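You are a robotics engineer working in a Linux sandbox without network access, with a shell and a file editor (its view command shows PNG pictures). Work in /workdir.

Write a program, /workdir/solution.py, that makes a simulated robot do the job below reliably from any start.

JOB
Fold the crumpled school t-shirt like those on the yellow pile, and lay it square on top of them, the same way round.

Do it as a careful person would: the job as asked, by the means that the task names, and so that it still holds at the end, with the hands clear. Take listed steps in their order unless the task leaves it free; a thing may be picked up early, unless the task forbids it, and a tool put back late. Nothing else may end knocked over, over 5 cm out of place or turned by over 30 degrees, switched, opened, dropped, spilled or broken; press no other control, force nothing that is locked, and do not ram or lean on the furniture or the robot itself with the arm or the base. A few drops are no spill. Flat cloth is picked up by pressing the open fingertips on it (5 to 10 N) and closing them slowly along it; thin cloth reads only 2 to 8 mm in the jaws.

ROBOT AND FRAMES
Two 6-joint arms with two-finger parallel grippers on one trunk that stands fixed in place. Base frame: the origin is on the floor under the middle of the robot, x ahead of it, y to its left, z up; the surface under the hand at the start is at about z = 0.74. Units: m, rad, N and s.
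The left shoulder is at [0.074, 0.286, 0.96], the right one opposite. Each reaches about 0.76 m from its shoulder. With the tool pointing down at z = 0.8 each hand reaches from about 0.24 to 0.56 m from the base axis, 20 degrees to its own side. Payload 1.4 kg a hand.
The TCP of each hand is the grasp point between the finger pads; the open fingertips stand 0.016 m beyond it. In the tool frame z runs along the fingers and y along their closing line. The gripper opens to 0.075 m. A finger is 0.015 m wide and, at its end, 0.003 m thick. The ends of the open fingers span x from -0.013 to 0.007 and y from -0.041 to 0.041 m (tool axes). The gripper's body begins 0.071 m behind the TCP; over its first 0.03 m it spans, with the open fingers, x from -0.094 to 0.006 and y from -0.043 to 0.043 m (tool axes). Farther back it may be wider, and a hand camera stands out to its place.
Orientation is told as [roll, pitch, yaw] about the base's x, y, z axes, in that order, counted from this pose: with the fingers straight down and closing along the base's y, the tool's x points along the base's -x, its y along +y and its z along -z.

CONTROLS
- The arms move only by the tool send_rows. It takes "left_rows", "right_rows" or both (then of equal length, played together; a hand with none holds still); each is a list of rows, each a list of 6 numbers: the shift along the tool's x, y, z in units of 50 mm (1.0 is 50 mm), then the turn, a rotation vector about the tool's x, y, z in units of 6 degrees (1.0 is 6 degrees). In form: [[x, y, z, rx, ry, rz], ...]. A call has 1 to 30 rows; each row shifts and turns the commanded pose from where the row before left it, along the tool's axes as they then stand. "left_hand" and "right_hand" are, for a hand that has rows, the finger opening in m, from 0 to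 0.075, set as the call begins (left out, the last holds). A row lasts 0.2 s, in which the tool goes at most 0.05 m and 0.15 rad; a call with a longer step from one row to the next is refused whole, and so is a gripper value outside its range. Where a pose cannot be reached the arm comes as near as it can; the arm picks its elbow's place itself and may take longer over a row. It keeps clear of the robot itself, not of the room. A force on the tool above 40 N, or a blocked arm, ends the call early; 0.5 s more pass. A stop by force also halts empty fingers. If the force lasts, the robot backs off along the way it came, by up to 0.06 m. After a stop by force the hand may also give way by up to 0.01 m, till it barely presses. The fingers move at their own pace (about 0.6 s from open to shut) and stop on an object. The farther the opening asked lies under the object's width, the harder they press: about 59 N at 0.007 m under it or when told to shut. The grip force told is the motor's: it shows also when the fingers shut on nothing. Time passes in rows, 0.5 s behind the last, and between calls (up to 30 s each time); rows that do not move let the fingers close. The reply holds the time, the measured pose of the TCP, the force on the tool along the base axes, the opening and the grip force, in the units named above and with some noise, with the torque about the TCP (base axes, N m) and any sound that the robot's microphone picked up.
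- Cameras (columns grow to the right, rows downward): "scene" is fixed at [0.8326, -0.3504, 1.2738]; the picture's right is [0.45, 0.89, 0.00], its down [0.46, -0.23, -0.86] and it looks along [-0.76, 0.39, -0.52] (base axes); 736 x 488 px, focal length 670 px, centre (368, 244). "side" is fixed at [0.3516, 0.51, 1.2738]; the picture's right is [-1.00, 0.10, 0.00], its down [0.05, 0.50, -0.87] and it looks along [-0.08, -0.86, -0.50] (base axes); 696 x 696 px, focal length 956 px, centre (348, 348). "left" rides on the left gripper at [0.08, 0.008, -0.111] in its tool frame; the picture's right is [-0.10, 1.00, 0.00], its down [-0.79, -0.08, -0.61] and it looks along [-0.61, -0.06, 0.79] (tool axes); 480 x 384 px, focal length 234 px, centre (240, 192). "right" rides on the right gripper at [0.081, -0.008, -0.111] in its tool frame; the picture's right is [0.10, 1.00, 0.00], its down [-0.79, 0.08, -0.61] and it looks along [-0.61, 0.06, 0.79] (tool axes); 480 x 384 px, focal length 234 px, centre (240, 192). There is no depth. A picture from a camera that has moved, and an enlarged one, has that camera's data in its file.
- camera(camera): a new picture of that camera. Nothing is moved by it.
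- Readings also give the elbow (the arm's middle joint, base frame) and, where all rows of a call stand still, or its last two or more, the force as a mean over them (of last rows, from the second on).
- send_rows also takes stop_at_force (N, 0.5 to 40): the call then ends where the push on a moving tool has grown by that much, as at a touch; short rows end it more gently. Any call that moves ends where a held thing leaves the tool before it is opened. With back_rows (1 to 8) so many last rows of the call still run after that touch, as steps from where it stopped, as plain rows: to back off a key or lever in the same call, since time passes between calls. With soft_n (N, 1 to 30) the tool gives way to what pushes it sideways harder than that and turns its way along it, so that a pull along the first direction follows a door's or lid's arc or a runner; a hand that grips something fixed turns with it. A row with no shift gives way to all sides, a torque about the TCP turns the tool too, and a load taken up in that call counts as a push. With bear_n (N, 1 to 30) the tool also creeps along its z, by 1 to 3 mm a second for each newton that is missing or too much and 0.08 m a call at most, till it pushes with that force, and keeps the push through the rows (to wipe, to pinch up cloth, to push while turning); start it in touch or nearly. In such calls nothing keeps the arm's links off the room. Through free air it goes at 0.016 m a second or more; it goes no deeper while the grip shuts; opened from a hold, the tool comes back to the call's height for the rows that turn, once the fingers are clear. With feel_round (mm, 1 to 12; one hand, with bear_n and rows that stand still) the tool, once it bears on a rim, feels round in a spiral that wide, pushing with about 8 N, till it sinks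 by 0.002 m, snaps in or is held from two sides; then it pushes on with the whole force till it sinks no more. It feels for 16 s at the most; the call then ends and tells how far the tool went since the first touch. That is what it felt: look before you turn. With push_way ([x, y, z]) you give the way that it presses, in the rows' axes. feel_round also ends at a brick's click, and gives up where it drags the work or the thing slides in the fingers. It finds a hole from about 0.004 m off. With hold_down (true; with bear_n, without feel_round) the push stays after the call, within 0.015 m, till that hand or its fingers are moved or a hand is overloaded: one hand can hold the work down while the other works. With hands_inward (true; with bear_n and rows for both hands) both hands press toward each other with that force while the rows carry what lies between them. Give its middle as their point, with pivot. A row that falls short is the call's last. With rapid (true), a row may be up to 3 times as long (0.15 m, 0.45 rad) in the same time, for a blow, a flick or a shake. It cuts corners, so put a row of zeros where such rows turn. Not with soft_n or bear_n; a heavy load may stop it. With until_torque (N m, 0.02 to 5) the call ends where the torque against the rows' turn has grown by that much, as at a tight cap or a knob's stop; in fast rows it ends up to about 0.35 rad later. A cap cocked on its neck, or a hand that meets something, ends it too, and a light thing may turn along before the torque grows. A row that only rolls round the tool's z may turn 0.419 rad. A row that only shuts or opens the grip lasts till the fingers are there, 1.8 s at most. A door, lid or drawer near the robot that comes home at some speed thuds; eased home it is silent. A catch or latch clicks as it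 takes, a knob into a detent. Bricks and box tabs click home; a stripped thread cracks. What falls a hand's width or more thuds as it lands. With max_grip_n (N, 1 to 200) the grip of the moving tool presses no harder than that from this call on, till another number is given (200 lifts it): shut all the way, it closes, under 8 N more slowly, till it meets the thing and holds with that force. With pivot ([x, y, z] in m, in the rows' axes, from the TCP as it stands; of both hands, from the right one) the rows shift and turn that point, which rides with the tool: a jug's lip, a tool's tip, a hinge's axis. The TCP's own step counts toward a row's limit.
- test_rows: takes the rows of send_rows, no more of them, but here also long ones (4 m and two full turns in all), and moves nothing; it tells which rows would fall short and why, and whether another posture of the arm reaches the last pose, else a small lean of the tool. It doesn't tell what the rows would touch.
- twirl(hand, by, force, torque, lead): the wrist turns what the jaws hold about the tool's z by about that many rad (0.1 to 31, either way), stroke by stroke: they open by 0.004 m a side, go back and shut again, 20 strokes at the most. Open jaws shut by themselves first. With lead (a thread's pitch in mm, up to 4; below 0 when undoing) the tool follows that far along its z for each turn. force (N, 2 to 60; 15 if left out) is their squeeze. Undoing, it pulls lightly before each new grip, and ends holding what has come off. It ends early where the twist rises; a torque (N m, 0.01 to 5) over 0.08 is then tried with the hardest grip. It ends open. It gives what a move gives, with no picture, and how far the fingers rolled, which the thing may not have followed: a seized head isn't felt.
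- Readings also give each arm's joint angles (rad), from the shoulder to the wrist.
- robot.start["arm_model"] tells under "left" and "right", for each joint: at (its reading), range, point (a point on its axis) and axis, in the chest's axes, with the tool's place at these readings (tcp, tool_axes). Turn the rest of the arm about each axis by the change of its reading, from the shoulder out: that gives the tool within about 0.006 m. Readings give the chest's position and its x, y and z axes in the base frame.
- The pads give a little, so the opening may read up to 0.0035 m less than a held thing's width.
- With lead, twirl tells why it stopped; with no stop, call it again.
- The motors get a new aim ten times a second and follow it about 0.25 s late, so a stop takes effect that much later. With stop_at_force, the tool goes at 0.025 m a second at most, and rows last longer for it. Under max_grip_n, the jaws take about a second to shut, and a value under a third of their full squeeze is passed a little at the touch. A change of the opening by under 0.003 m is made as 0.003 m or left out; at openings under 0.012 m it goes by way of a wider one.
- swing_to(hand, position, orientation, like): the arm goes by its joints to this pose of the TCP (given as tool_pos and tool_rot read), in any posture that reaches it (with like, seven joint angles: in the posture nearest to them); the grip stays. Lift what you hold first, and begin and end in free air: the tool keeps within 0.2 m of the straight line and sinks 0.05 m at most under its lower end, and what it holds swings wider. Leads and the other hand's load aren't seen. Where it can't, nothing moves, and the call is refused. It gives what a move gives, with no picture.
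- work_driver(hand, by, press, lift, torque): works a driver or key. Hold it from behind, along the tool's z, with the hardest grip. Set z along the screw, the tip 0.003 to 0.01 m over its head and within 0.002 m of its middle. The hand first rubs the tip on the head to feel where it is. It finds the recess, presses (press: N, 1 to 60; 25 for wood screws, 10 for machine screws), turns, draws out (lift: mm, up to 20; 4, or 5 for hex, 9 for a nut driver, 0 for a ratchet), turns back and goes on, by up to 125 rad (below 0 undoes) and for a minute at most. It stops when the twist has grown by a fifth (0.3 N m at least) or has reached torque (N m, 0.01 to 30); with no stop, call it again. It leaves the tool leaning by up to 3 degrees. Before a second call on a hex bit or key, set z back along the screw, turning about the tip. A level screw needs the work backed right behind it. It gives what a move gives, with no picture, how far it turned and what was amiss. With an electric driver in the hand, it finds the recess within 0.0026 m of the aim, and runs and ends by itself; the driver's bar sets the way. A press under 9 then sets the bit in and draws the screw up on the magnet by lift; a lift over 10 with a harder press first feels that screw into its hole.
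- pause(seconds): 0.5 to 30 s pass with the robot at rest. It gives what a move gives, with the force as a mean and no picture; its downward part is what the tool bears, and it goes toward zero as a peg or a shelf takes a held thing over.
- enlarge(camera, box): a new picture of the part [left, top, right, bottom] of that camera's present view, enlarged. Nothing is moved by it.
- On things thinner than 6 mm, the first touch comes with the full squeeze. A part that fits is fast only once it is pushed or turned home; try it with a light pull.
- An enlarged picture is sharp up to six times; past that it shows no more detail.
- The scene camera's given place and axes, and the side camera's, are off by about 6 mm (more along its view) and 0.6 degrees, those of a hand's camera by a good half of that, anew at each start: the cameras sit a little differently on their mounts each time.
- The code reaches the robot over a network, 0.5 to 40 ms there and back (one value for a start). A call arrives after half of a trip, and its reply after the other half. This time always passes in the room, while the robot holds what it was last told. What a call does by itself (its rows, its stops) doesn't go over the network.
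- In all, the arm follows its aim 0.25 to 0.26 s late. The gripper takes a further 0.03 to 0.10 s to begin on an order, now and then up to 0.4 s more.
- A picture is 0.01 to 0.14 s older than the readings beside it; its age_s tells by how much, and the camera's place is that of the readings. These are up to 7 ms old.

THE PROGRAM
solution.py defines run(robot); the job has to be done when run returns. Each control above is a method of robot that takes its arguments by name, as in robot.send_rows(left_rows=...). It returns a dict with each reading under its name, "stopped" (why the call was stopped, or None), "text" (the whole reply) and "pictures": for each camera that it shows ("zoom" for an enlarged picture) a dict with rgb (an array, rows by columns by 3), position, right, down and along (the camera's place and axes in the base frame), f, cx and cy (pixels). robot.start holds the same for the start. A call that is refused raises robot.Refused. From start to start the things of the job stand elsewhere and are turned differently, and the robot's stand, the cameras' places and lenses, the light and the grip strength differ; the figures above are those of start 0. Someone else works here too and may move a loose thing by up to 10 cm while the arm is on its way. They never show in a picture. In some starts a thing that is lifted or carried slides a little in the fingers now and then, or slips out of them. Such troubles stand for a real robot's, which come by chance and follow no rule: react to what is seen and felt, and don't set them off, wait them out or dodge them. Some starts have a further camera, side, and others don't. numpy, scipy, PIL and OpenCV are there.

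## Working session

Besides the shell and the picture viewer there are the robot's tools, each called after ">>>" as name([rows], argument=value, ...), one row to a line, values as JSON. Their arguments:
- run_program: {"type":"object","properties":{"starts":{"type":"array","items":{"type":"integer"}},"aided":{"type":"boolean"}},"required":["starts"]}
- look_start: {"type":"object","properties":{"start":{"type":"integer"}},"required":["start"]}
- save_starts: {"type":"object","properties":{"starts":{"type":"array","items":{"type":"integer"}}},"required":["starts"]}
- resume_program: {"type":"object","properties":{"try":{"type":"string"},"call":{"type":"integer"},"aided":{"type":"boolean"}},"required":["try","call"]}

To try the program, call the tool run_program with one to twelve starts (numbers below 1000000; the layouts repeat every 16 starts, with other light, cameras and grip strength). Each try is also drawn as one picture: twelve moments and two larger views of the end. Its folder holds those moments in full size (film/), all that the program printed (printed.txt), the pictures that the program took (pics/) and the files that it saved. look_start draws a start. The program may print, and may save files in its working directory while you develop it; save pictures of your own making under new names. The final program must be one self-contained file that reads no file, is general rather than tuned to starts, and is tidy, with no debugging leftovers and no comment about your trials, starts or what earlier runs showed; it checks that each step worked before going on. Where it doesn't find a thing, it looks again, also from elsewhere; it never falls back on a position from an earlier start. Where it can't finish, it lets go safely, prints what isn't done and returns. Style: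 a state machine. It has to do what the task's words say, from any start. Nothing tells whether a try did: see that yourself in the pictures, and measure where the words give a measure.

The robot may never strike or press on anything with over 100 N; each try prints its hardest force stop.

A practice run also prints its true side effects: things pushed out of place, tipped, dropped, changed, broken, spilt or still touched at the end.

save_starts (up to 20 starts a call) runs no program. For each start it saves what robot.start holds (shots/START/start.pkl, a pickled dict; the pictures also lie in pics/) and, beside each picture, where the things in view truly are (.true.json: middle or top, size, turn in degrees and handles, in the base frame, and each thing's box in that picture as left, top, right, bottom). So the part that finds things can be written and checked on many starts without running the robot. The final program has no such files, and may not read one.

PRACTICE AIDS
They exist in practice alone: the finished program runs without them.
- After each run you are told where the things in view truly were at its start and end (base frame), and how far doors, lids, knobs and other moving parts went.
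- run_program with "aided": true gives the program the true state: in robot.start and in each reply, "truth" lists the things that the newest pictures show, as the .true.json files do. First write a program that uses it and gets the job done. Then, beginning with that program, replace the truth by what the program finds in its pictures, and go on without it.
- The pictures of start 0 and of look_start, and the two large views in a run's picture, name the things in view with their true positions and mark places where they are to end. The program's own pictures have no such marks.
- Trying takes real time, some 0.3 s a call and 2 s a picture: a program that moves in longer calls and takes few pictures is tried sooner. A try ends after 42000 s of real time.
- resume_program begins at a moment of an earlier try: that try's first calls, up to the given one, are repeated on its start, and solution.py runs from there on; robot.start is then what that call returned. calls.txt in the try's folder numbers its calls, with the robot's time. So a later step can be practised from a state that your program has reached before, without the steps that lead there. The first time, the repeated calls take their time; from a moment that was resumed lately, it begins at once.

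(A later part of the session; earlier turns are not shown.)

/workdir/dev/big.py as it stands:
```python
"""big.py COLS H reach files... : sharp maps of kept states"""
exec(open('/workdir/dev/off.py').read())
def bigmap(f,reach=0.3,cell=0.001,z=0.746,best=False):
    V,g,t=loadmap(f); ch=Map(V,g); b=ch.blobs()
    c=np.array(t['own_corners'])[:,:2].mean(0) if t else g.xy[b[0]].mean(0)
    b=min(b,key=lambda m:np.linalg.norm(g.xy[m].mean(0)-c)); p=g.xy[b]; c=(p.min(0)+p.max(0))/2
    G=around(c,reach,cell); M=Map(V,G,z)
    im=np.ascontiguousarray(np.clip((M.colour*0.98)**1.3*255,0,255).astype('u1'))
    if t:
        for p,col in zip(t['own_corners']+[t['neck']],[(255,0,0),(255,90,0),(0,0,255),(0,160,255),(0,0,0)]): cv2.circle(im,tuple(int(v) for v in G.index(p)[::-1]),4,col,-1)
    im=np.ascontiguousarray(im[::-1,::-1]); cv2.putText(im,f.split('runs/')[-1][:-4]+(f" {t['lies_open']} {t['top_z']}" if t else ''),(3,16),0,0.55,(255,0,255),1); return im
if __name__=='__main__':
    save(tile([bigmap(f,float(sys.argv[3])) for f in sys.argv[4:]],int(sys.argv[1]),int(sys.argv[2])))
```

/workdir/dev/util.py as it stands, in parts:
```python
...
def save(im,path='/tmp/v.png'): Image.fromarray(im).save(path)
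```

>>> run_program(starts=[32,33,34,35,37,38,39,40,41,42,28,47], aided=true)

```text
start 32: the program ran to its end; ended at 343 s after 194 calls; force stops 0; side effects: none; picture: runs/029_start32/film.png
truly, at the start (base frame, m): yellow school t-shirt middle [0.441, -0.003, 0.77], its own corners (two of the hem, then the upper outer ends) [[0.405, 0.003, 0.741], [0.405, 0.061, 0.742], [0.392, 0.022, 0.763], [0.475, 0.002, 0.741]], the middle of its top edge [0.464, 0.065, 0.743], 21% lying open; folded school t-shirt middle [0.355, -0.465, 0.771], turned -89.0 degrees; folded school t-shirt middle [0.365, -0.461, 0.75], turned -91.0 degrees
truly, at the end (base frame, m): yellow school t-shirt middle [0.349, -0.465, 0.793], its own corners (two of the hem, then the upper outer ends) [[0.431, -0.412, 0.792], [0.439, -0.498, 0.794], [0.38, -0.436, 0.789], [0.387, -0.486, 0.791]], the middle of its top edge [0.464, -0.469, 0.782], 28% lying open; folded school t-shirt middle [0.351, -0.465, 0.771], turned -89.0 degrees; folded school t-shirt middle [0.365, -0.461, 0.75], turned -91.0 degrees
None None

start 33: the program ran to its end; ended at 301 s after 187 calls; force stops 0; side effects: none; picture: runs/029_start33/film.png
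truly, at the start (base frame, m): yellow school t-shirt middle [0.442, -0.376, 0.77], its own corners (two of the hem, then the upper outer ends) [[0.41, -0.358, 0.741], [0.43, -0.303, 0.742], [0.405, -0.336, 0.763], [0.475, -0.383, 0.741]], the middle of its top edge [0.487, -0.32, 0.743], 21% lying open
truly, at the end (base frame, m): yellow school t-shirt middle [0.639, -0.243, 0.752], its own corners (two of the hem, then the upper outer ends) [[0.66, -0.045, 0.752], [0.636, -0.042, 0.755], [0.463, -0.265, 0.741], [0.6, -0.323, 0.756]], the middle of its top edge [0.654, -0.425, 0.763], 44% lying open; small wash basket middle [0.71, 0.21, 0.777], turned -84.0 degrees
recover the shirt is not folded

start 34: the program ran to its end; ended at 361 s after 199 calls; force stops 0; side effects: none; picture: runs/029_start34/film.png
truly, at the start (base frame, m): yellow school t-shirt middle [0.399, -0.025, 0.77], its own corners (two of the hem, then the upper outer ends) [[0.363, -0.025, 0.741], [0.353, 0.032, 0.742], [0.347, -0.009, 0.763], [0.432, -0.014, 0.741]], the middle of its top edge [0.411, 0.046, 0.743], 21% lying open; folded school t-shirt middle [0.305, -0.415, 0.771], turned -89.0 degrees; folded school t-shirt middle [0.315, -0.411, 0.75], turned -91.0 degrees
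truly, at the end (base frame, m): yellow school t-shirt middle [0.301, -0.411, 0.792], its own corners (two of the hem, then the upper outer ends) [[0.382, -0.354, 0.792], [0.383, -0.434, 0.79], [0.346, -0.375, 0.79], [0.344, -0.421, 0.795]], the middle of its top edge [0.418, -0.405, 0.783], 30% lying open; folded school t-shirt middle [0.304, -0.415, 0.771], turned -89.0 degrees; folded school t-shirt middle [0.315, -0.411, 0.75], turned -91.0 degrees
None None

start 35: the program ran to its end; ended at 570 s after 316 calls; force stops 0; side effects: none; picture: runs/029_start35/film.png
truly, at the start (base frame, m): yellow school t-shirt middle [0.411, -0.283, 0.77], its own corners (two of the hem, then the upper outer ends) [[0.375, -0.275, 0.741], [0.378, -0.217, 0.742], [0.364, -0.256, 0.763], [0.445, -0.278, 0.741]], the middle of its top edge [0.437, -0.215, 0.743], 21% lying open; folded school t-shirt middle [0.305, -0.715, 0.771], turned -89.0 degrees; folded school t-shirt middle [0.315, -0.711, 0.75], turned -91.0 degrees
truly, at the end (base frame, m): yellow school t-shirt middle [0.292, -0.702, 0.793], its own corners (two of the hem, then the upper outer ends) [[0.373, -0.643, 0.789], [0.373, -0.741, 0.79], [0.341, -0.656, 0.796], [0.331, -0.736, 0.786]], the middle of its top edge [0.407, -0.688, 0.783], 29% lying open; folded school t-shirt middle [0.3, -0.715, 0.771], turned -88.0 degrees; folded school t-shirt middle [0.314, -0.711, 0.75], turned -91.0 degrees
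None None

start 37: the program ran to its end; ended at 554 s after 332 calls; force stops 3, the hardest at 46 N; side effects: sh pile is still touched; picture: runs/029_start37/film.png
truly, at the start (base frame, m): yellow school t-shirt middle [0.499, -0.33, 0.77], its own corners (two of the hem, then the upper outer ends) [[0.463, -0.323, 0.741], [0.465, -0.264, 0.742], [0.451, -0.304, 0.763], [0.533, -0.325, 0.741]], the middle of its top edge [0.524, -0.262, 0.743], 21% lying open; folded school t-shirt middle [0.405, -0.665, 0.771], turned -89.0 degrees; folded school t-shirt middle [0.415, -0.661, 0.75], turned -91.0 degrees
truly, at the end (base frame, m): yellow school t-shirt middle [0.641, -0.653, 0.754], its own corners (two of the hem, then the upper outer ends) [[0.636, -0.616, 0.741], [0.659, -0.724, 0.741], [0.709, -0.602, 0.751], [0.678, -0.672, 0.748]], the middle of its top edge [0.758, -0.658, 0.742], 27% lying open; folded school t-shirt middle [0.427, -0.667, 0.752], turned -93.0 degrees; folded school t-shirt middle [0.405, -0.672, 0.773], turned -91.0 degrees
recover the folded shirt is not on the pile

start 38: the program ran to its end; ended at 466 s after 240 calls; force stops 0; side effects: none; picture: runs/029_start38/film.png
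truly, at the start (base frame, m): yellow school t-shirt middle [0.447, -0.181, 0.77], its own corners (two of the hem, then the upper outer ends) [[0.416, -0.163, 0.741], [0.437, -0.108, 0.742], [0.411, -0.14, 0.763], [0.481, -0.188, 0.741]], the middle of its top edge [0.493, -0.126, 0.743], 21% lying open; folded school t-shirt middle [0.405, -0.515, 0.771], turned -89.0 degrees; folded school t-shirt middle [0.415, -0.51, 0.75], turned -91.0 degrees
truly, at the end (base frame, m): yellow school t-shirt middle [0.339, 0.002, 0.749], its own corners (two of the hem, then the upper outer ends) [[0.548, -0.134, 0.742], [0.505, 0.171, 0.749], [0.267, 0.151, 0.751], [0.265, -0.198, 0.741]], the middle of its top edge [0.341, -0.011, 0.746], 65% lying open
take_hem the shirt is not folded

start 39: the program ran to its end; ended at 282 s after 156 calls; force stops 0; side effects: none; picture: runs/029_start39/film.png
truly, at the start (base frame, m): yellow school t-shirt middle [0.448, -0.061, 0.77], its own corners (two of the hem, then the upper outer ends) [[0.414, -0.047, 0.741], [0.426, 0.01, 0.742], [0.406, -0.026, 0.763], [0.482, -0.062, 0.741]], the middle of its top edge [0.485, 0.001, 0.743], 21% lying open; folded school t-shirt middle [0.405, -0.415, 0.771], turned -89.0 degrees; folded school t-shirt middle [0.415, -0.41, 0.75], turned -91.0 degrees
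truly, at the end (base frame, m): yellow school t-shirt middle [0.398, -0.417, 0.795], its own corners (two of the hem, then the upper outer ends) [[0.484, -0.359, 0.795], [0.482, -0.452, 0.791], [0.431, -0.404, 0.794], [0.46, -0.436, 0.788]], the middle of its top edge [0.509, -0.424, 0.783], 27% lying open; folded school t-shirt middle [0.404, -0.415, 0.771], turned -88.0 degrees; folded school t-shirt middle [0.415, -0.41, 0.75], turned -91.0 degrees
None None

start 40: the program ran to its end; ended at 286 s after 164 calls; force stops 0; side effects: none; picture: runs/029_start40/film.png
truly, at the start (base frame, m): yellow school t-shirt middle [0.459, 0.009, 0.77], its own corners (two of the hem, then the upper outer ends) [[0.429, 0.029, 0.741], [0.454, 0.082, 0.742], [0.426, 0.052, 0.763], [0.492, -0.001, 0.741]], the middle of its top edge [0.509, 0.06, 0.743], 21% lying open; folded school t-shirt middle [0.405, -0.315, 0.771], turned -89.0 degrees; folded school t-shirt middle [0.415, -0.31, 0.75], turned -91.0 degrees
truly, at the end (base frame, m): yellow school t-shirt middle [0.403, -0.324, 0.793], its own corners (two of the hem, then the upper outer ends) [[0.491, -0.296, 0.79], [0.476, -0.378, 0.789], [0.464, -0.323, 0.791], [0.462, -0.353, 0.787]], the middle of its top edge [0.521, -0.329, 0.783], 30% lying open; folded school t-shirt middle [0.407, -0.32, 0.771], turned -87.0 degrees; folded school t-shirt middle [0.415, -0.311, 0.75], turned -91.0 degrees
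None None

start 41: the program ran to its end; ended at 232 s after 152 calls; force stops 0; side effects: none; picture: runs/029_start41/film.png
truly, at the start (base frame, m): yellow school t-shirt middle [0.317, 0.301, 0.77], its own corners (two of the hem, then the upper outer ends) [[0.285, 0.318, 0.741], [0.304, 0.374, 0.742], [0.279, 0.34, 0.763], [0.351, 0.296, 0.741]], the middle of its top edge [0.361, 0.359, 0.743], 21% lying open; folded school t-shirt middle [0.305, -0.115, 0.771], turned -89.0 degrees; folded school t-shirt middle [0.315, -0.111, 0.75], turned -91.0 degrees
truly, at the end (base frame, m): yellow school t-shirt middle [0.613, 0.214, 0.752], its own corners (two of the hem, then the upper outer ends) [[0.533, 0.062, 0.742], [0.589, 0.006, 0.751], [0.465, 0.273, 0.744], [0.612, 0.272, 0.757]], the middle of its top edge [0.67, 0.408, 0.762], 45% lying open; folded school t-shirt middle [0.305, -0.115, 0.771], turned -89.0 degrees; folded school t-shirt middle [0.315, -0.111, 0.75], turned -91.0 degrees
recover the shirt is not folded

start 42: the program ran to its end; ended at 437 s after 246 calls; force stops 0; side effects: none; picture: runs/029_start42/film.png
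truly, at the start (base frame, m): yellow school t-shirt middle [0.418, -0.277, 0.77], its own corners (two of the hem, then the upper outer ends) [[0.388, -0.255, 0.741], [0.414, -0.203, 0.742], [0.385, -0.233, 0.763], [0.451, -0.287, 0.741]], the middle of its top edge [0.469, -0.226, 0.743], 21% lying open; folded school t-shirt middle [0.405, -0.715, 0.771], turned -89.0 degrees; folded school t-shirt middle [0.415, -0.711, 0.75], turned -91.0 degrees
truly, at the end (base frame, m): yellow school t-shirt middle [0.4, -0.706, 0.793], its own corners (two of the hem, then the upper outer ends) [[0.481, -0.646, 0.792], [0.514, -0.753, 0.79], [0.436, -0.681, 0.791], [0.444, -0.741, 0.79]], the middle of its top edge [0.509, -0.698, 0.803], 28% lying open; folded school t-shirt middle [0.405, -0.715, 0.771], turned -89.0 degrees; folded school t-shirt middle [0.415, -0.711, 0.75], turned -91.0 degrees
None None

start 28: the program ran to its end; ended at 308 s after 199 calls; force stops 0; side effects: none; picture: runs/029_start28/film.png
truly, at the start (base frame, m): yellow school t-shirt middle [0.502, 0.113, 0.77], its own corners (two of the hem, then the upper outer ends) [[0.465, 0.109, 0.742], [0.449, 0.165, 0.742], [0.448, 0.124, 0.763], [0.533, 0.128, 0.741]], the middle of its top edge [0.505, 0.185, 0.743], 21% lying open
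truly, at the end (base frame, m): yellow school t-shirt middle [0.623, -0.211, 0.778], its own corners (two of the hem, then the upper outer ends) [[0.539, -0.135, 0.741], [0.572, -0.155, 0.741], [0.675, -0.203, 0.783], [0.62, -0.143, 0.765]], the middle of its top edge [0.733, -0.169, 0.783], 30% lying open; small wash basket middle [0.283, 0.651, 0.777], turned -39.0 degrees
None the shirt does not lie square on the pile

start 47: the program ran to its end; ended at 324 s after 180 calls; force stops 0; side effects: none; picture: runs/029_start47/film.png
truly, at the start (base frame, m): yellow school t-shirt middle [0.419, -0.011, 0.77], its own corners (two of the hem, then the upper outer ends) [[0.392, 0.014, 0.741], [0.424, 0.063, 0.742], [0.392, 0.036, 0.763], [0.45, -0.024, 0.741]], the middle of its top edge [0.475, 0.034, 0.743], 21% lying open; folded school t-shirt middle [0.305, -0.415, 0.771], turned -89.0 degrees; folded school t-shirt middle [0.315, -0.411, 0.75], turned -91.0 degrees
truly, at the end (base frame, m): yellow school t-shirt middle [0.301, -0.411, 0.792], its own corners (two of the hem, then the upper outer ends) [[0.38, -0.306, 0.784], [0.387, -0.455, 0.791], [0.337, -0.414, 0.786], [0.329, -0.435, 0.794]], the middle of its top edge [0.413, -0.403, 0.783], 31% lying open; folded school t-shirt middle [0.303, -0.414, 0.771], turned -89.0 degrees; folded school t-shirt middle [0.313, -0.41, 0.75], turned -91.0 degrees
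None None
```

```bash
cd /workdir; for s in 32 33 34 35 37 38 39 40 41 42 28 47; do echo "== $s"; grep -E 'SETBACK|PATH|END|Error' runs/029_start$s/log.txt | grep -v "'scene'" | cut -c1-420; done
```

```text
== 32
[194 343s 7900] END None None
PATH survey take_tip start_afresh trail trail try_span trail try_span lay_down take_hem lay_flat turn_over spread lay_down take_hem lay_flat first_side second_side roll stage stage stack square_up square_up
== 33
[80 135s 2964] SETBACK take_corners the shirt is out of reach
[96 156s 3030] SETBACK take_corners the shirt is out of reach
[112 174s 3080] SETBACK take_corners the shirt is out of reach
[171 285s 6490] SETBACK take_corners the shirt is out of reach
[187 301s 6541] SETBACK take_corners the shirt is out of reach
[187 301s 6541] END recover the shirt is not folded
PATH survey take_tip start_afresh trail trail try_span lay_down take_corners spread lay_down take_corners ! recover take_corners ! recover take_corners ! recover take_tip start_afresh trail trail try_span trail try_span lay_down take_corners ! recover take_corners !
== 34
[199 361s 7441] END None None
PATH survey take_tip start_afresh trail trail try_span lay_down take_corners spread lay_down take_hem lay_flat turn_over spread lay_down take_hem lay_flat first_side second_side roll stage stage stage stack square_up square_up
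== 35
[316 570s 9818] END None None
PATH survey take_tip start_afresh trail trail try_span lay_down take_hem lay_flat turn_over spread lay_down take_hem lay_flat first_side take_sleeves spread lay_down take_hem lay_flat take_tip start_afresh trail trail try_span lay_down take_hem lay_flat first_side second_side roll stage stage stage stack square_up square_up square_up square_up square_up
== 37
[81 130s 2305] SETBACK lay_down a move was stopped: stopped in row 1 (right hand): the force on the tool passed its limit at 41 N (the readings are from after the stop); the commanded pose is now the measured one
[83 132s 2338] SETBACK recover a move was stopped: stopped in row 1 (right hand): the force on the tool passed its limit at 40 N (the readings are from after the stop); the commanded pose is now the measured one
[184 318s 6319] SETBACK take_corners a move was stopped: stopped in row 9 (right hand): the arm was blocked; the commanded pose is now the measured one
[301 513s 8631] SETBACK stack a move was stopped: stopped in row 2 (right hand): the force on the tool passed its limit at 46 N (the readings are from after the stop); the commanded pose is now the measured one
[332 554s 8894] SETBACK stack the fingers shut on nothing
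[332 554s 8895] END recover the folded shirt is not on the pile
PATH survey take_tip start_afresh trail trail try_span lay_down take_corners spread lay_down ! recover ! recover take_hem lay_flat first_side second_side take_tip start_afresh trail trail try_span lay_down take_corners ! recover take_corners spread lay_down take_hem lay_flat first_side second_side roll stage stage stage stack ! recover stage stack !
== 38
[240 466s 9947] END take_hem the shirt is not folded
PATH survey take_tip start_afresh trail trail try_span lay_down take_corners spread lay_down take_hem lay_flat turn_over spread lay_down take_hem lay_flat first_side take_tip start_afresh trail trail try_span lay_down take_corners spread lay_flat take_hem lay_flat take_corners spread lay_down take_hem lay_flat turn_over spread lay_down
== 39
[155 282s 6336] END None None
PATH survey take_tip start_afresh trail trail try_span lay_down take_hem lay_flat first_side second_side roll stage stage stack square_up square_up
== 40
[164 286s 6659] END None None
PATH survey take_tip start_afresh trail trail try_span lay_down take_corners spread lay_down take_hem lay_flat first_side second_side roll stage stage stack square_up square_up
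== 41
[47 76s 1694] SETBACK trail the shirt is out of reach
[98 171s 3674] SETBACK take_corners the shirt is out of reach
[114 188s 3723] SETBACK take_corners the shirt is out of reach
[133 210s 3800] SETBACK take_corners the shirt is out of reach
[152 232s 3910] SETBACK take_corners the shirt is out of reach
[152 232s 3910] END recover the shirt is not folded
PATH survey take_tip start_afresh trail trail ! recover take_tip start_afresh trail trail try_span lay_down take_corners ! recover take_corners ! recover take_corners ! recover take_corners !
== 42
[246 437s 8771] END None None
PATH survey take_tip start_afresh trail trail try_span trail try_span lay_down take_corners spread lay_down take_hem lay_flat turn_over spread lay_down take_hem lay_flat first_side second_side roll stage stage stage stack square_up square_up square_up square_up square_up
== 28
[199 308s 6290] END None the shirt does not lie square on the pile
PATH survey take_tip start_afresh trail trail try_span lay_down take_hem lay_flat first_side second_side roll stage stage stage stack square_up square_up square_up square_up square_up
== 47
[180 323s 6814] END None None
PATH survey take_tip start_afresh trail trail try_span lay_down take_corners spread lay_down take_hem lay_flat first_side second_side roll stage stage stack square_up square_up square_up
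```

```bash
cd /workdir
cat dev/seq.py; python - <<'E'
from PIL import Image, ImageDraw
import glob
ims=[]
for s in (32,34,35,39,40,42,47,28):
    f=sorted(glob.glob(f'/workdir/runs/029_start{s}/s*_end_scene.jpg'))
    if f:
        im=Image.open(f[-1]).resize((480,360)); ImageDraw.Draw(im).text((5,5),str(s),fill=(255,0,0)); ims.append(im)
W=Image.new('RGB',(480*4,360*2))
for i,im in enumerate(ims): W.paste(im,(480*(i%4),360*(i//4)))
W.save('/tmp/v.png')
E
```

```text
"""seq.py RUN COLS H reach start:regex ... : sharp maps"""
import sys; A=sys.argv[1:]; __name__='x'
exec(open('/workdir/dev/big.py').read())
import re,os
ims=[]
for a in A[4:]:
    ss,pat=a.split(':')
    for s in ss.split(','):
        fs=[f for f in sorted(glob.glob(f'/workdir/runs/{A[0]}_start{s}/m*.pkl')) if re.search(pat.rstrip('$^'),os.path.basename(f))]
        if pat.endswith('$'): fs=fs[-1:]
        if pat.endswith('^'): fs=fs[:1]
        for f in fs: ims.append(bigmap(f,float(A[3]),z=0.79 if 'stacked' in f else 0.752 if 'packet' in f else 0.746))
save(tile(ims,int(A[1]),int(A[2])))
```

View /tmp/v.png

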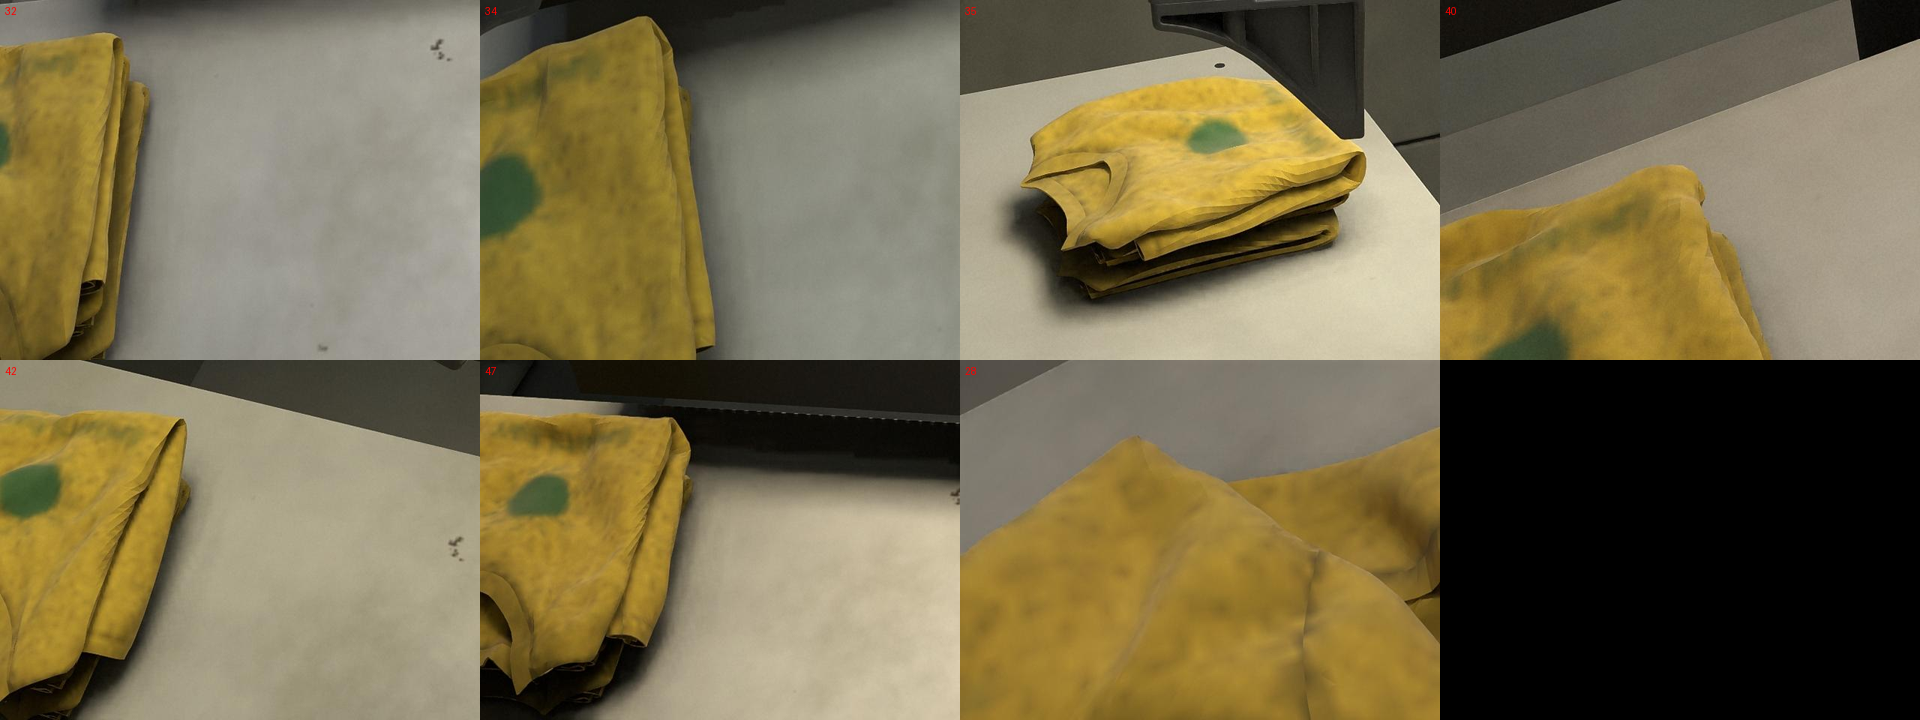

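```bash
cd /workdir; python dev/seq.py 029 4 460 0.19 '32,34,35,39,40,42,47,28:stacked$'; for s in 32 34 35 39 40 42 47 28; do echo "== $s"; grep -E "on pile|\] packet \[|\] stack |shove" runs/029_start$s/log.txt | cut -c1-260; done
```

```text
== 32
[139 251s 6664] packet [0.368 0.001] [-0.347 -0.938] [0.43  0.171 1.001 0.011] [0.08  0.001] 0.765574448377023
[156 281s 7091] packet [0.417 0.102] [-0.288 -0.958] [0.221 0.182 0.997 0.011] [-0.024  0.001] 0.7700850060873844
[156 281s 7093] shove right 0.3 13 13 [-1.222 -0.143  0.394] [0.749 0.511 0.476] hold [ 0.012 -0.017] [ 0.614 -0.48   0.74 ] 1.97 [0.489 0.338]
[166 301s 7448] packet [ 0.618 -0.441] [0.999 0.032] [0.222 0.179 1.001 0.011] [-0.019  0.001] 0.7555024108894276
[166 301s 7448] stack right 0.1 [-1.539  0.     0.   ] [ 0.511 -0.445] [ 0.253 -0.466]
[180 324s 7717] on pile [ 0.332 -0.471  0.802] pile [ 0.351 -0.463] 0.0 shift [-0.002  0.009] 0.087 0.019
[180 324s 7717] shove right 0.0 4 4 [-0.524  0.     0.   ] [-0.356  0.     0.   ] hold [0.05  0.015] [ 0.398 -0.436  0.782] 0.17 [-0.004  0.017]
[191 339s 7889] on pile [ 0.333 -0.467  0.802] pile [ 0.351 -0.463] 0.0 shift [-0.003  0.004] 0.035 0.009
== 34
[136 248s 5844] packet [0.411 0.022] [-0.506 -0.862] [0.423 0.184 1.    0.01 ] [ 0.076 -0.001] 0.7624963193780295
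[153 282s 6378] packet [0.473 0.111] [-0.485 -0.874] [0.221 0.2   0.996 0.011] [-0.022 -0.002] 0.7628997545136545
[153 282s 6380] shove right 0.38 13 13 [-0.349  0.722 -0.263] [ 1.837  0.11  -0.404] hold [ 0.016 -0.021] [ 0.567 -0.434  0.74 ] 2.19 [0.423 0.322]
[162 302s 6733] packet [ 0.557 -0.42 ] [0.99 0.14] [0.214 0.197 0.999 0.009] [-0.019 -0.002] 0.7550692022750534
[162 302s 6735] shove right 0.0 13 13 [-0.349  0.066 -0.024] [-0.541  0.     0.   ] hold [-0.05  -0.023] [ 0.494 -0.422  0.74 ] -0.19 [-0.009  0.02 ]
[171 317s 6883] packet [ 0.55  -0.412] [ 1.    -0.024] [0.215 0.197 0.998 0.01 ] [-0.022 -0.003] 0.7602271910295261
[171 317s 6883] stack right 0.11 [-1.595  0.     0.   ] [ 0.447 -0.409] [ 0.205 -0.416]
[185 342s 7257] on pile [ 0.272 -0.417  0.799] pile [ 0.308 -0.418] 0.0 shift [ 0.012 -0.008] -0.158 0.032
[185 342s 7258] shove right 0.0 4 4 [-0.175  0.     0.   ] [-0.412  0.     0.   ] hold [0.037 0.042] [ 0.355 -0.381  0.782] -0.24 [ 0.018 -0.012]
[196 359s 7433] on pile [ 0.281 -0.416  0.8  ] pile [ 0.301 -0.414] 0.0 shift [-0.005 -0.002] -0.07 0.013
== 35
[220 418s 8222] packet [ 0.471 -0.177] [-0.699 -0.715] [0.42  0.176 0.996 0.01 ] [0.079 0.001] 0.7603120083366277
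[237 448s 8502] packet [ 0.552 -0.096] [-0.729 -0.685] [0.222 0.193 0.999 0.013] [-0.02   0.002] 0.7605675343268404
[237 448s 8504] shove right 2.85 10 13 [-0.873  0.     0.   ] [ 1.614  0.015 -0.349] hold [ 0.019 -0.018] [ 0.568 -0.578  0.74 ] 2.49 [0.428 0.452]
[246 467s 8801] packet [ 0.539 -0.565] [1.    0.016] [0.222 0.187 1.    0.011] [-0.019  0.003] 0.7583743928317253
[246 467s 8803] shove right 0.2 13 13 [-0.873  0.18  -0.214] [-0.866  0.407 -0.478] hold [-0. -0.] [ 0.545 -0.718  0.74 ] 0.01 [ 0.004 -0.154]
[255 483s 8905] packet [ 0.549 -0.704] [0.992 0.125] [0.224 0.188 0.999 0.012] [-0.02   0.002] 0.758786678061213
[255 483s 8905] stack right 0.2 [-1.446  0.044 -0.346] [ 0.441 -0.718] [ 0.199 -0.717]
[269 505s 9210] on pile [ 0.274 -0.705  0.796] pile [ 0.299 -0.715] 0.0 shift [ 0.001 -0.013] -0.105 0.025
[269 505s 9210] shove right 0.01 4 4 [-0.873  0.045 -0.053] [-1.058  0.069 -0.122] hold [0.05  0.005] [ 0.351 -0.721  0.78 ] -0.19 [ 0.002 -0.021]
[280 521s 9347] on pile [ 0.276 -0.708  0.795] pile [ 0.299 -0.717] 0.0 shift [ 0.003 -0.013] -0.105 0.025
[280 521s 9348] shove right 0.01 4 4 [-0.698  0.053 -0.045] [-0.883  0.089 -0.108] hold [0.05 0.01] [ 0.352 -0.718  0.78 ] -0.19 [ 0.004 -0.021]
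[291 536s 9490] on pile [ 0.276 -0.709  0.796] pile [ 0.299 -0.715] 0.0 shift [ 0.003 -0.009] -0.087 0.019
[291 536s 9491] shove right 0.0 4 4 [-0.873  0.045 -0.053] [-1.04   0.035 -0.06 ] hold [0.05 0.02] [ 0.354 -0.705  0.78 ] -0.17 [ 0.006 -0.016]
[302 552s 9703] on pile [ 0.277 -0.71   0.798] pile [ 0.299 -0.717] 0.0 shift [ 0.002 -0.01 ] -0.087 0.02
[302 552s 9704] shove right 0.01 4 4 [-0.873  0.045 -0.053] [-1.04   0.071 -0.12 ] hold [0.05 0.01] [ 0.352 -0.718  0.78 ] -0.17 [ 0.003 -0.018]
[313 567s 9810] on pile [ 0.275 -0.71   0.796] pile [ 0.299 -0.717] 0.0 shift [ 0.004 -0.01 ] -0.087 0.02
== 39
[102 194s 4213] packet [ 0.399 -0.038] [-0.475  0.88 ] [0.418 0.162 0.997 0.01 ] [ 0.081 -0.005] 0.7648748961777567
[119 226s 4948] packet [ 0.449 -0.132] [-0.447  0.894] [0.217 0.175 1.004 0.011] [-0.02  -0.007] 0.7709004752309871
[119 226s 4949] shove right 0.16 13 13 [1.571 0.    0.   ] [-0.52   0.424 -0.243] hold [ 0.006 -0.039] [ 0.648 -0.453  0.74 ] -2.09 [-0.34  -0.049]
[128 244s 5709] packet [ 0.647 -0.407] [0.999 0.051] [0.214 0.18  0.999 0.012] [-0.018 -0.012] 0.755532835884271
[128 244s 5709] stack right 0.12 [-1.519  0.     0.   ] [ 0.544 -0.413] [ 0.304 -0.416]
[142 265s 6098] on pile [ 0.373 -0.427  0.802] pile [ 0.404 -0.411] 0.0 shift [0.009 0.007] 0.07 0.019
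[142 265s 6099] shove right 0.0 4 4 [-0.524  0.     0.   ] [-0.384  0.     0.   ] hold [ 0.029 -0.034] [ 0.442 -0.437  0.783] 0.14 [0.015 0.013]
[153 279s 6328] on pile [ 0.381 -0.424  0.8  ] pile [ 0.399 -0.414] 0.0 shift [-0.  0.] -0.018 0.002
== 40
[107 199s 4927] packet [0.363 0.021] [-0.384  0.923] [0.415 0.178 0.985 0.012] [0.079 0.004] 0.7520000000000001
[127 229s 5695] packet [ 0.402 -0.082] [-0.434  0.901] [0.228 0.186 0.99  0.015] [-0.015  0.006] 0.7619486045801902
[127 229s 5696] shove right 0.29 13 13 [1.745 0.    0.   ] [-0.318  0.464 -0.153] hold [ 0.014 -0.036] [ 0.666 -0.352  0.74 ] -2.06 [-0.319 -0.125]
[136 247s 6145] packet [ 0.663 -0.298] [0.996 0.093] [0.222 0.189 0.988 0.01 ] [-0.013 -0.003] 0.758312915320917
[136 247s 6146] stack right 0.19 [-1.478  0.     0.   ] [ 0.556 -0.308] [ 0.303 -0.322]
[150 270s 6478] on pile [ 0.387 -0.332  0.796] pile [ 0.404 -0.318] 0.0 shift [-0.002  0.013] 0.21 0.036
[150 270s 6478] shove right 0.0 4 4 [-0.175  0.     0.   ] [0.115 0.    0.   ] hold [0.05 0.01] [ 0.453 -0.294  0.783] 0.29 [-0.002  0.021]
[161 284s 6648] on pile [ 0.39  -0.322  0.796] pile [ 0.402 -0.319] 0.0 shift [-0.005  0.003] 0.07 0.013
== 42
[150 293s 6934] packet [ 0.367 -0.001] [-0.37   0.929] [0.425 0.175 0.998 0.01 ] [0.079 0.009] 0.7556100750457344
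[167 324s 7425] packet [ 0.409 -0.099] [-0.341  0.94 ] [0.222 0.188 0.993 0.01 ] [-0.021  0.007] 0.7645554725661752
[167 324s 7426] shove right 2.52 11 13 [1.396 0.    0.   ] [-0.582  0.641 -0.422] hold [ 0.    -0.019] [ 0.646 -0.615  0.74 ] -1.98 [-0.663 -0.014]
[176 341s 7696] packet [ 0.65  -0.583] [ 1.    -0.004] [0.209 0.187 0.99  0.008] [-0.02   0.003] 0.756483373530168
[176 341s 7697] shove right 0.87 13 13 [-0.873  0.404 -0.481] [-0.823  0.522 -0.563] hold [-0.034  0.025] [ 0.604 -0.695  0.74 ] 0.05 [-0.01  -0.136]
[185 355s 7865] packet [ 0.647 -0.712] [1.    0.023] [0.211 0.188 0.988 0.01 ] [-0.021  0.005] 0.7618455926510485
[185 355s 7865] stack right 1.21 [-1.286  0.221 -0.754] [ 0.546 -0.714] [ 0.309 -0.718]
[199 376s 8132] on pile [ 0.369 -0.696  0.801] pile [ 0.402 -0.713] 0.0 shift [ 0.005 -0.018] -0.245 0.045
[199 376s 8133] shove right 0.08 4 4 [-0.524  0.242 -0.14 ] [-0.849  0.231 -0.262] hold [0.05 0.02] [ 0.457 -0.704  0.784] -0.33 [ 0.007 -0.025]
[210 391s 8306] on pile [ 0.377 -0.702  0.8  ] pile [ 0.402 -0.716] 0.0 shift [ 0.001 -0.015] -0.158 0.033
[210 391s 8307] shove right 0.09 4 4 [-0.698  0.267 -0.224] [-0.936  0.249 -0.337] hold [0.05  0.005] [ 0.454 -0.722  0.784] -0.24 [ 0.002 -0.023]
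[221 405s 8418] on pile [ 0.379 -0.712  0.801] pile [ 0.402 -0.716] 0.0 shift [ 0.    -0.007] -0.14 0.022
[221 405s 8419] shove right 0.09 4 4 [-0.698  0.321 -0.269] [-0.918  0.254 -0.333] hold [0.05  0.002] [ 0.454 -0.723  0.784] -0.22 [ 0.    -0.014]
[232 420s 8578] on pile [ 0.379 -0.714  0.801] pile [ 0.402 -0.713] 0.0 shift [ 0.001 -0.003] -0.14 0.018
[232 420s 8579] shove right 0.04 4 4 [-0.524  0.242 -0.14 ] [-0.744  0.206 -0.189] hold [0.05  0.042] [ 0.456 -0.677  0.784] -0.22 [ 0.002 -0.006]
[243 434s 8760] on pile [ 0.378 -0.714  0.803] pile [ 0.402 -0.716] 0.0 shift [ 0.002 -0.006] -0.123 0.019
== 47
[115 202s 4374] packet [ 0.375 -0.005] [-0.353 -0.936] [0.422 0.19  0.991 0.014] [0.079 0.006] 0.7593212701686433
[132 238s 4987] packet [0.414 0.097] [-0.359 -0.933] [0.221 0.204 0.987 0.013] [-0.022  0.002] 0.7640180660081957
[132 238s 4989] shove right 0.09 13 13 [-0.524  0.242 -0.14 ] [ 1.521 -0.003 -0.07 ] hold [ 0.014 -0.02 ] [ 0.564 -0.435  0.74 ] 2.04 [0.432 0.308]
[141 256s 5711] packet [ 0.542 -0.408] [0.995 0.095] [0.213 0.208 0.98  0.014] [-0.019  0.   ] 0.754459875374572
[141 256s 5712] stack right 0.08 [-1.475  0.     0.   ] [ 0.44  -0.417] [ 0.205 -0.418]
[155 286s 6384] on pile [ 0.263 -0.41   0.797] pile [ 0.299 -0.415] 0.0 shift [ 0.01  -0.011] -0.228 0.04
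[155 286s 6384] shove right 0.0 4 4 [-0.175  0.     0.   ] [-0.482  0.     0.   ] hold [0.05  0.042] [ 0.358 -0.38   0.781] -0.31 [ 0.016 -0.016]
[166 304s 6563] on pile [ 0.273 -0.413  0.798] pile [ 0.309 -0.415] 0.0 shift [ 0.015 -0.004] -0.105 0.027
[166 304s 6563] shove right 0.0 4 4 [-0.175  0.     0.   ] [-0.36  0.    0.  ] hold [0.013 0.042] [ 0.333 -0.375  0.781] -0.19 [ 0.022 -0.006]
[177 321s 6798] on pile [ 0.283 -0.411  0.796] pile [ 0.297 -0.415] 0.0 shift [-0.008 -0.005] -0.053 0.015
== 28
[103 165s 3052] packet [0.389 0.063] [-0.15  -0.989] [0.424 0.183 0.999 0.013] [0.081 0.003] 0.755741952977615
[121 198s 3732] packet [0.405 0.166] [-0.155 -0.988] [0.217 0.198 0.996 0.011] [-0.023 -0.003] 0.7615770738231673
[121 198s 3734] shove right 0.13 13 13 [-1.047 -0.07   0.121] [1.556 0.005 0.349] hold [ 0.03  -0.042] [ 0.564 -0.101  0.74 ] 2.6 [0.243 0.147]
[130 215s 4365] packet [ 0.517 -0.082] [0.816 0.578] [0.215 0.197 0.997 0.011] [-0.025 -0.002] 0.7587973315450727
[130 215s 4367] shove right 0.0 13 13 [0.349 0.    0.   ] [0.609 0.    0.   ] hold [-0.051  0.042] [ 0.446 -0.112  0.74 ] 0.26 [-0.015 -0.01 ]
[138 228s 4487] packet [ 0.51  -0.091] [0.684 0.729] [0.216 0.2   0.997 0.01 ] [-0.024 -0.001] 0.7569435187133732
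[138 228s 4487] stack right 0.15 [0.817 0.179 0.191] [ 0.58  -0.156] [ 0.744 -0.32 ]
[152 249s 5155] on pile [ 0.682 -0.27   0.805] pile [ 0.651 -0.229] 0.0 shift [-0.009  0.047] -0.053 0.054
[152 249s 5155] shove right 0.2 4 4 [-0.     0.628  0.   ] [-0.105  0.417 -0.044] hold [-0.012 -0.002] [ 0.637 -0.235  0.78 ] -0.11 [-0.011  0.055]
[163 263s 5572] on pile [ 0.651 -0.244  0.807] pile [ 0.687 -0.264] 0.0 shift [-0.006 -0.044] 0.053 0.05
[163 263s 5572] shove right 0.16 4 4 [-0.     0.489  0.   ] [0.105 0.555 0.059] hold [-0.013  0.002] [ 0.682 -0.279  0.78 ] 0.11 [-0.007 -0.052]
[174 277s 5776] on pile [ 0.666 -0.271  0.806] pile [ 0.624 -0.203] 0.0 shift [0.003 0.072] -0.07 0.08
[174 277s 5776] shove right 0.16 4 4 [-0.     0.559  0.   ] [-0.14   0.346 -0.049] hold [-0.011  0.   ] [ 0.61  -0.205  0.78 ] -0.14 [0.003 0.08 ]
[185 291s 6089] on pile [ 0.634 -0.232  0.808] pile [ 0.687 -0.264] 0.0 shift [-0.001 -0.064] 0.087 0.074
[185 291s 6090] shove right 0.16 4 4 [-0.175  0.481 -0.085] [-0.007  0.558 -0.004] hold [-0.015  0.   ] [ 0.682 -0.281  0.78 ] 0.17 [-0.002 -0.072]
[196 305s 6278] on pile [ 0.655 -0.262  0.81 ] pile [ 0.689 -0.266] 0.0 shift [-0.002 -0.033] -0.035 0.037
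```

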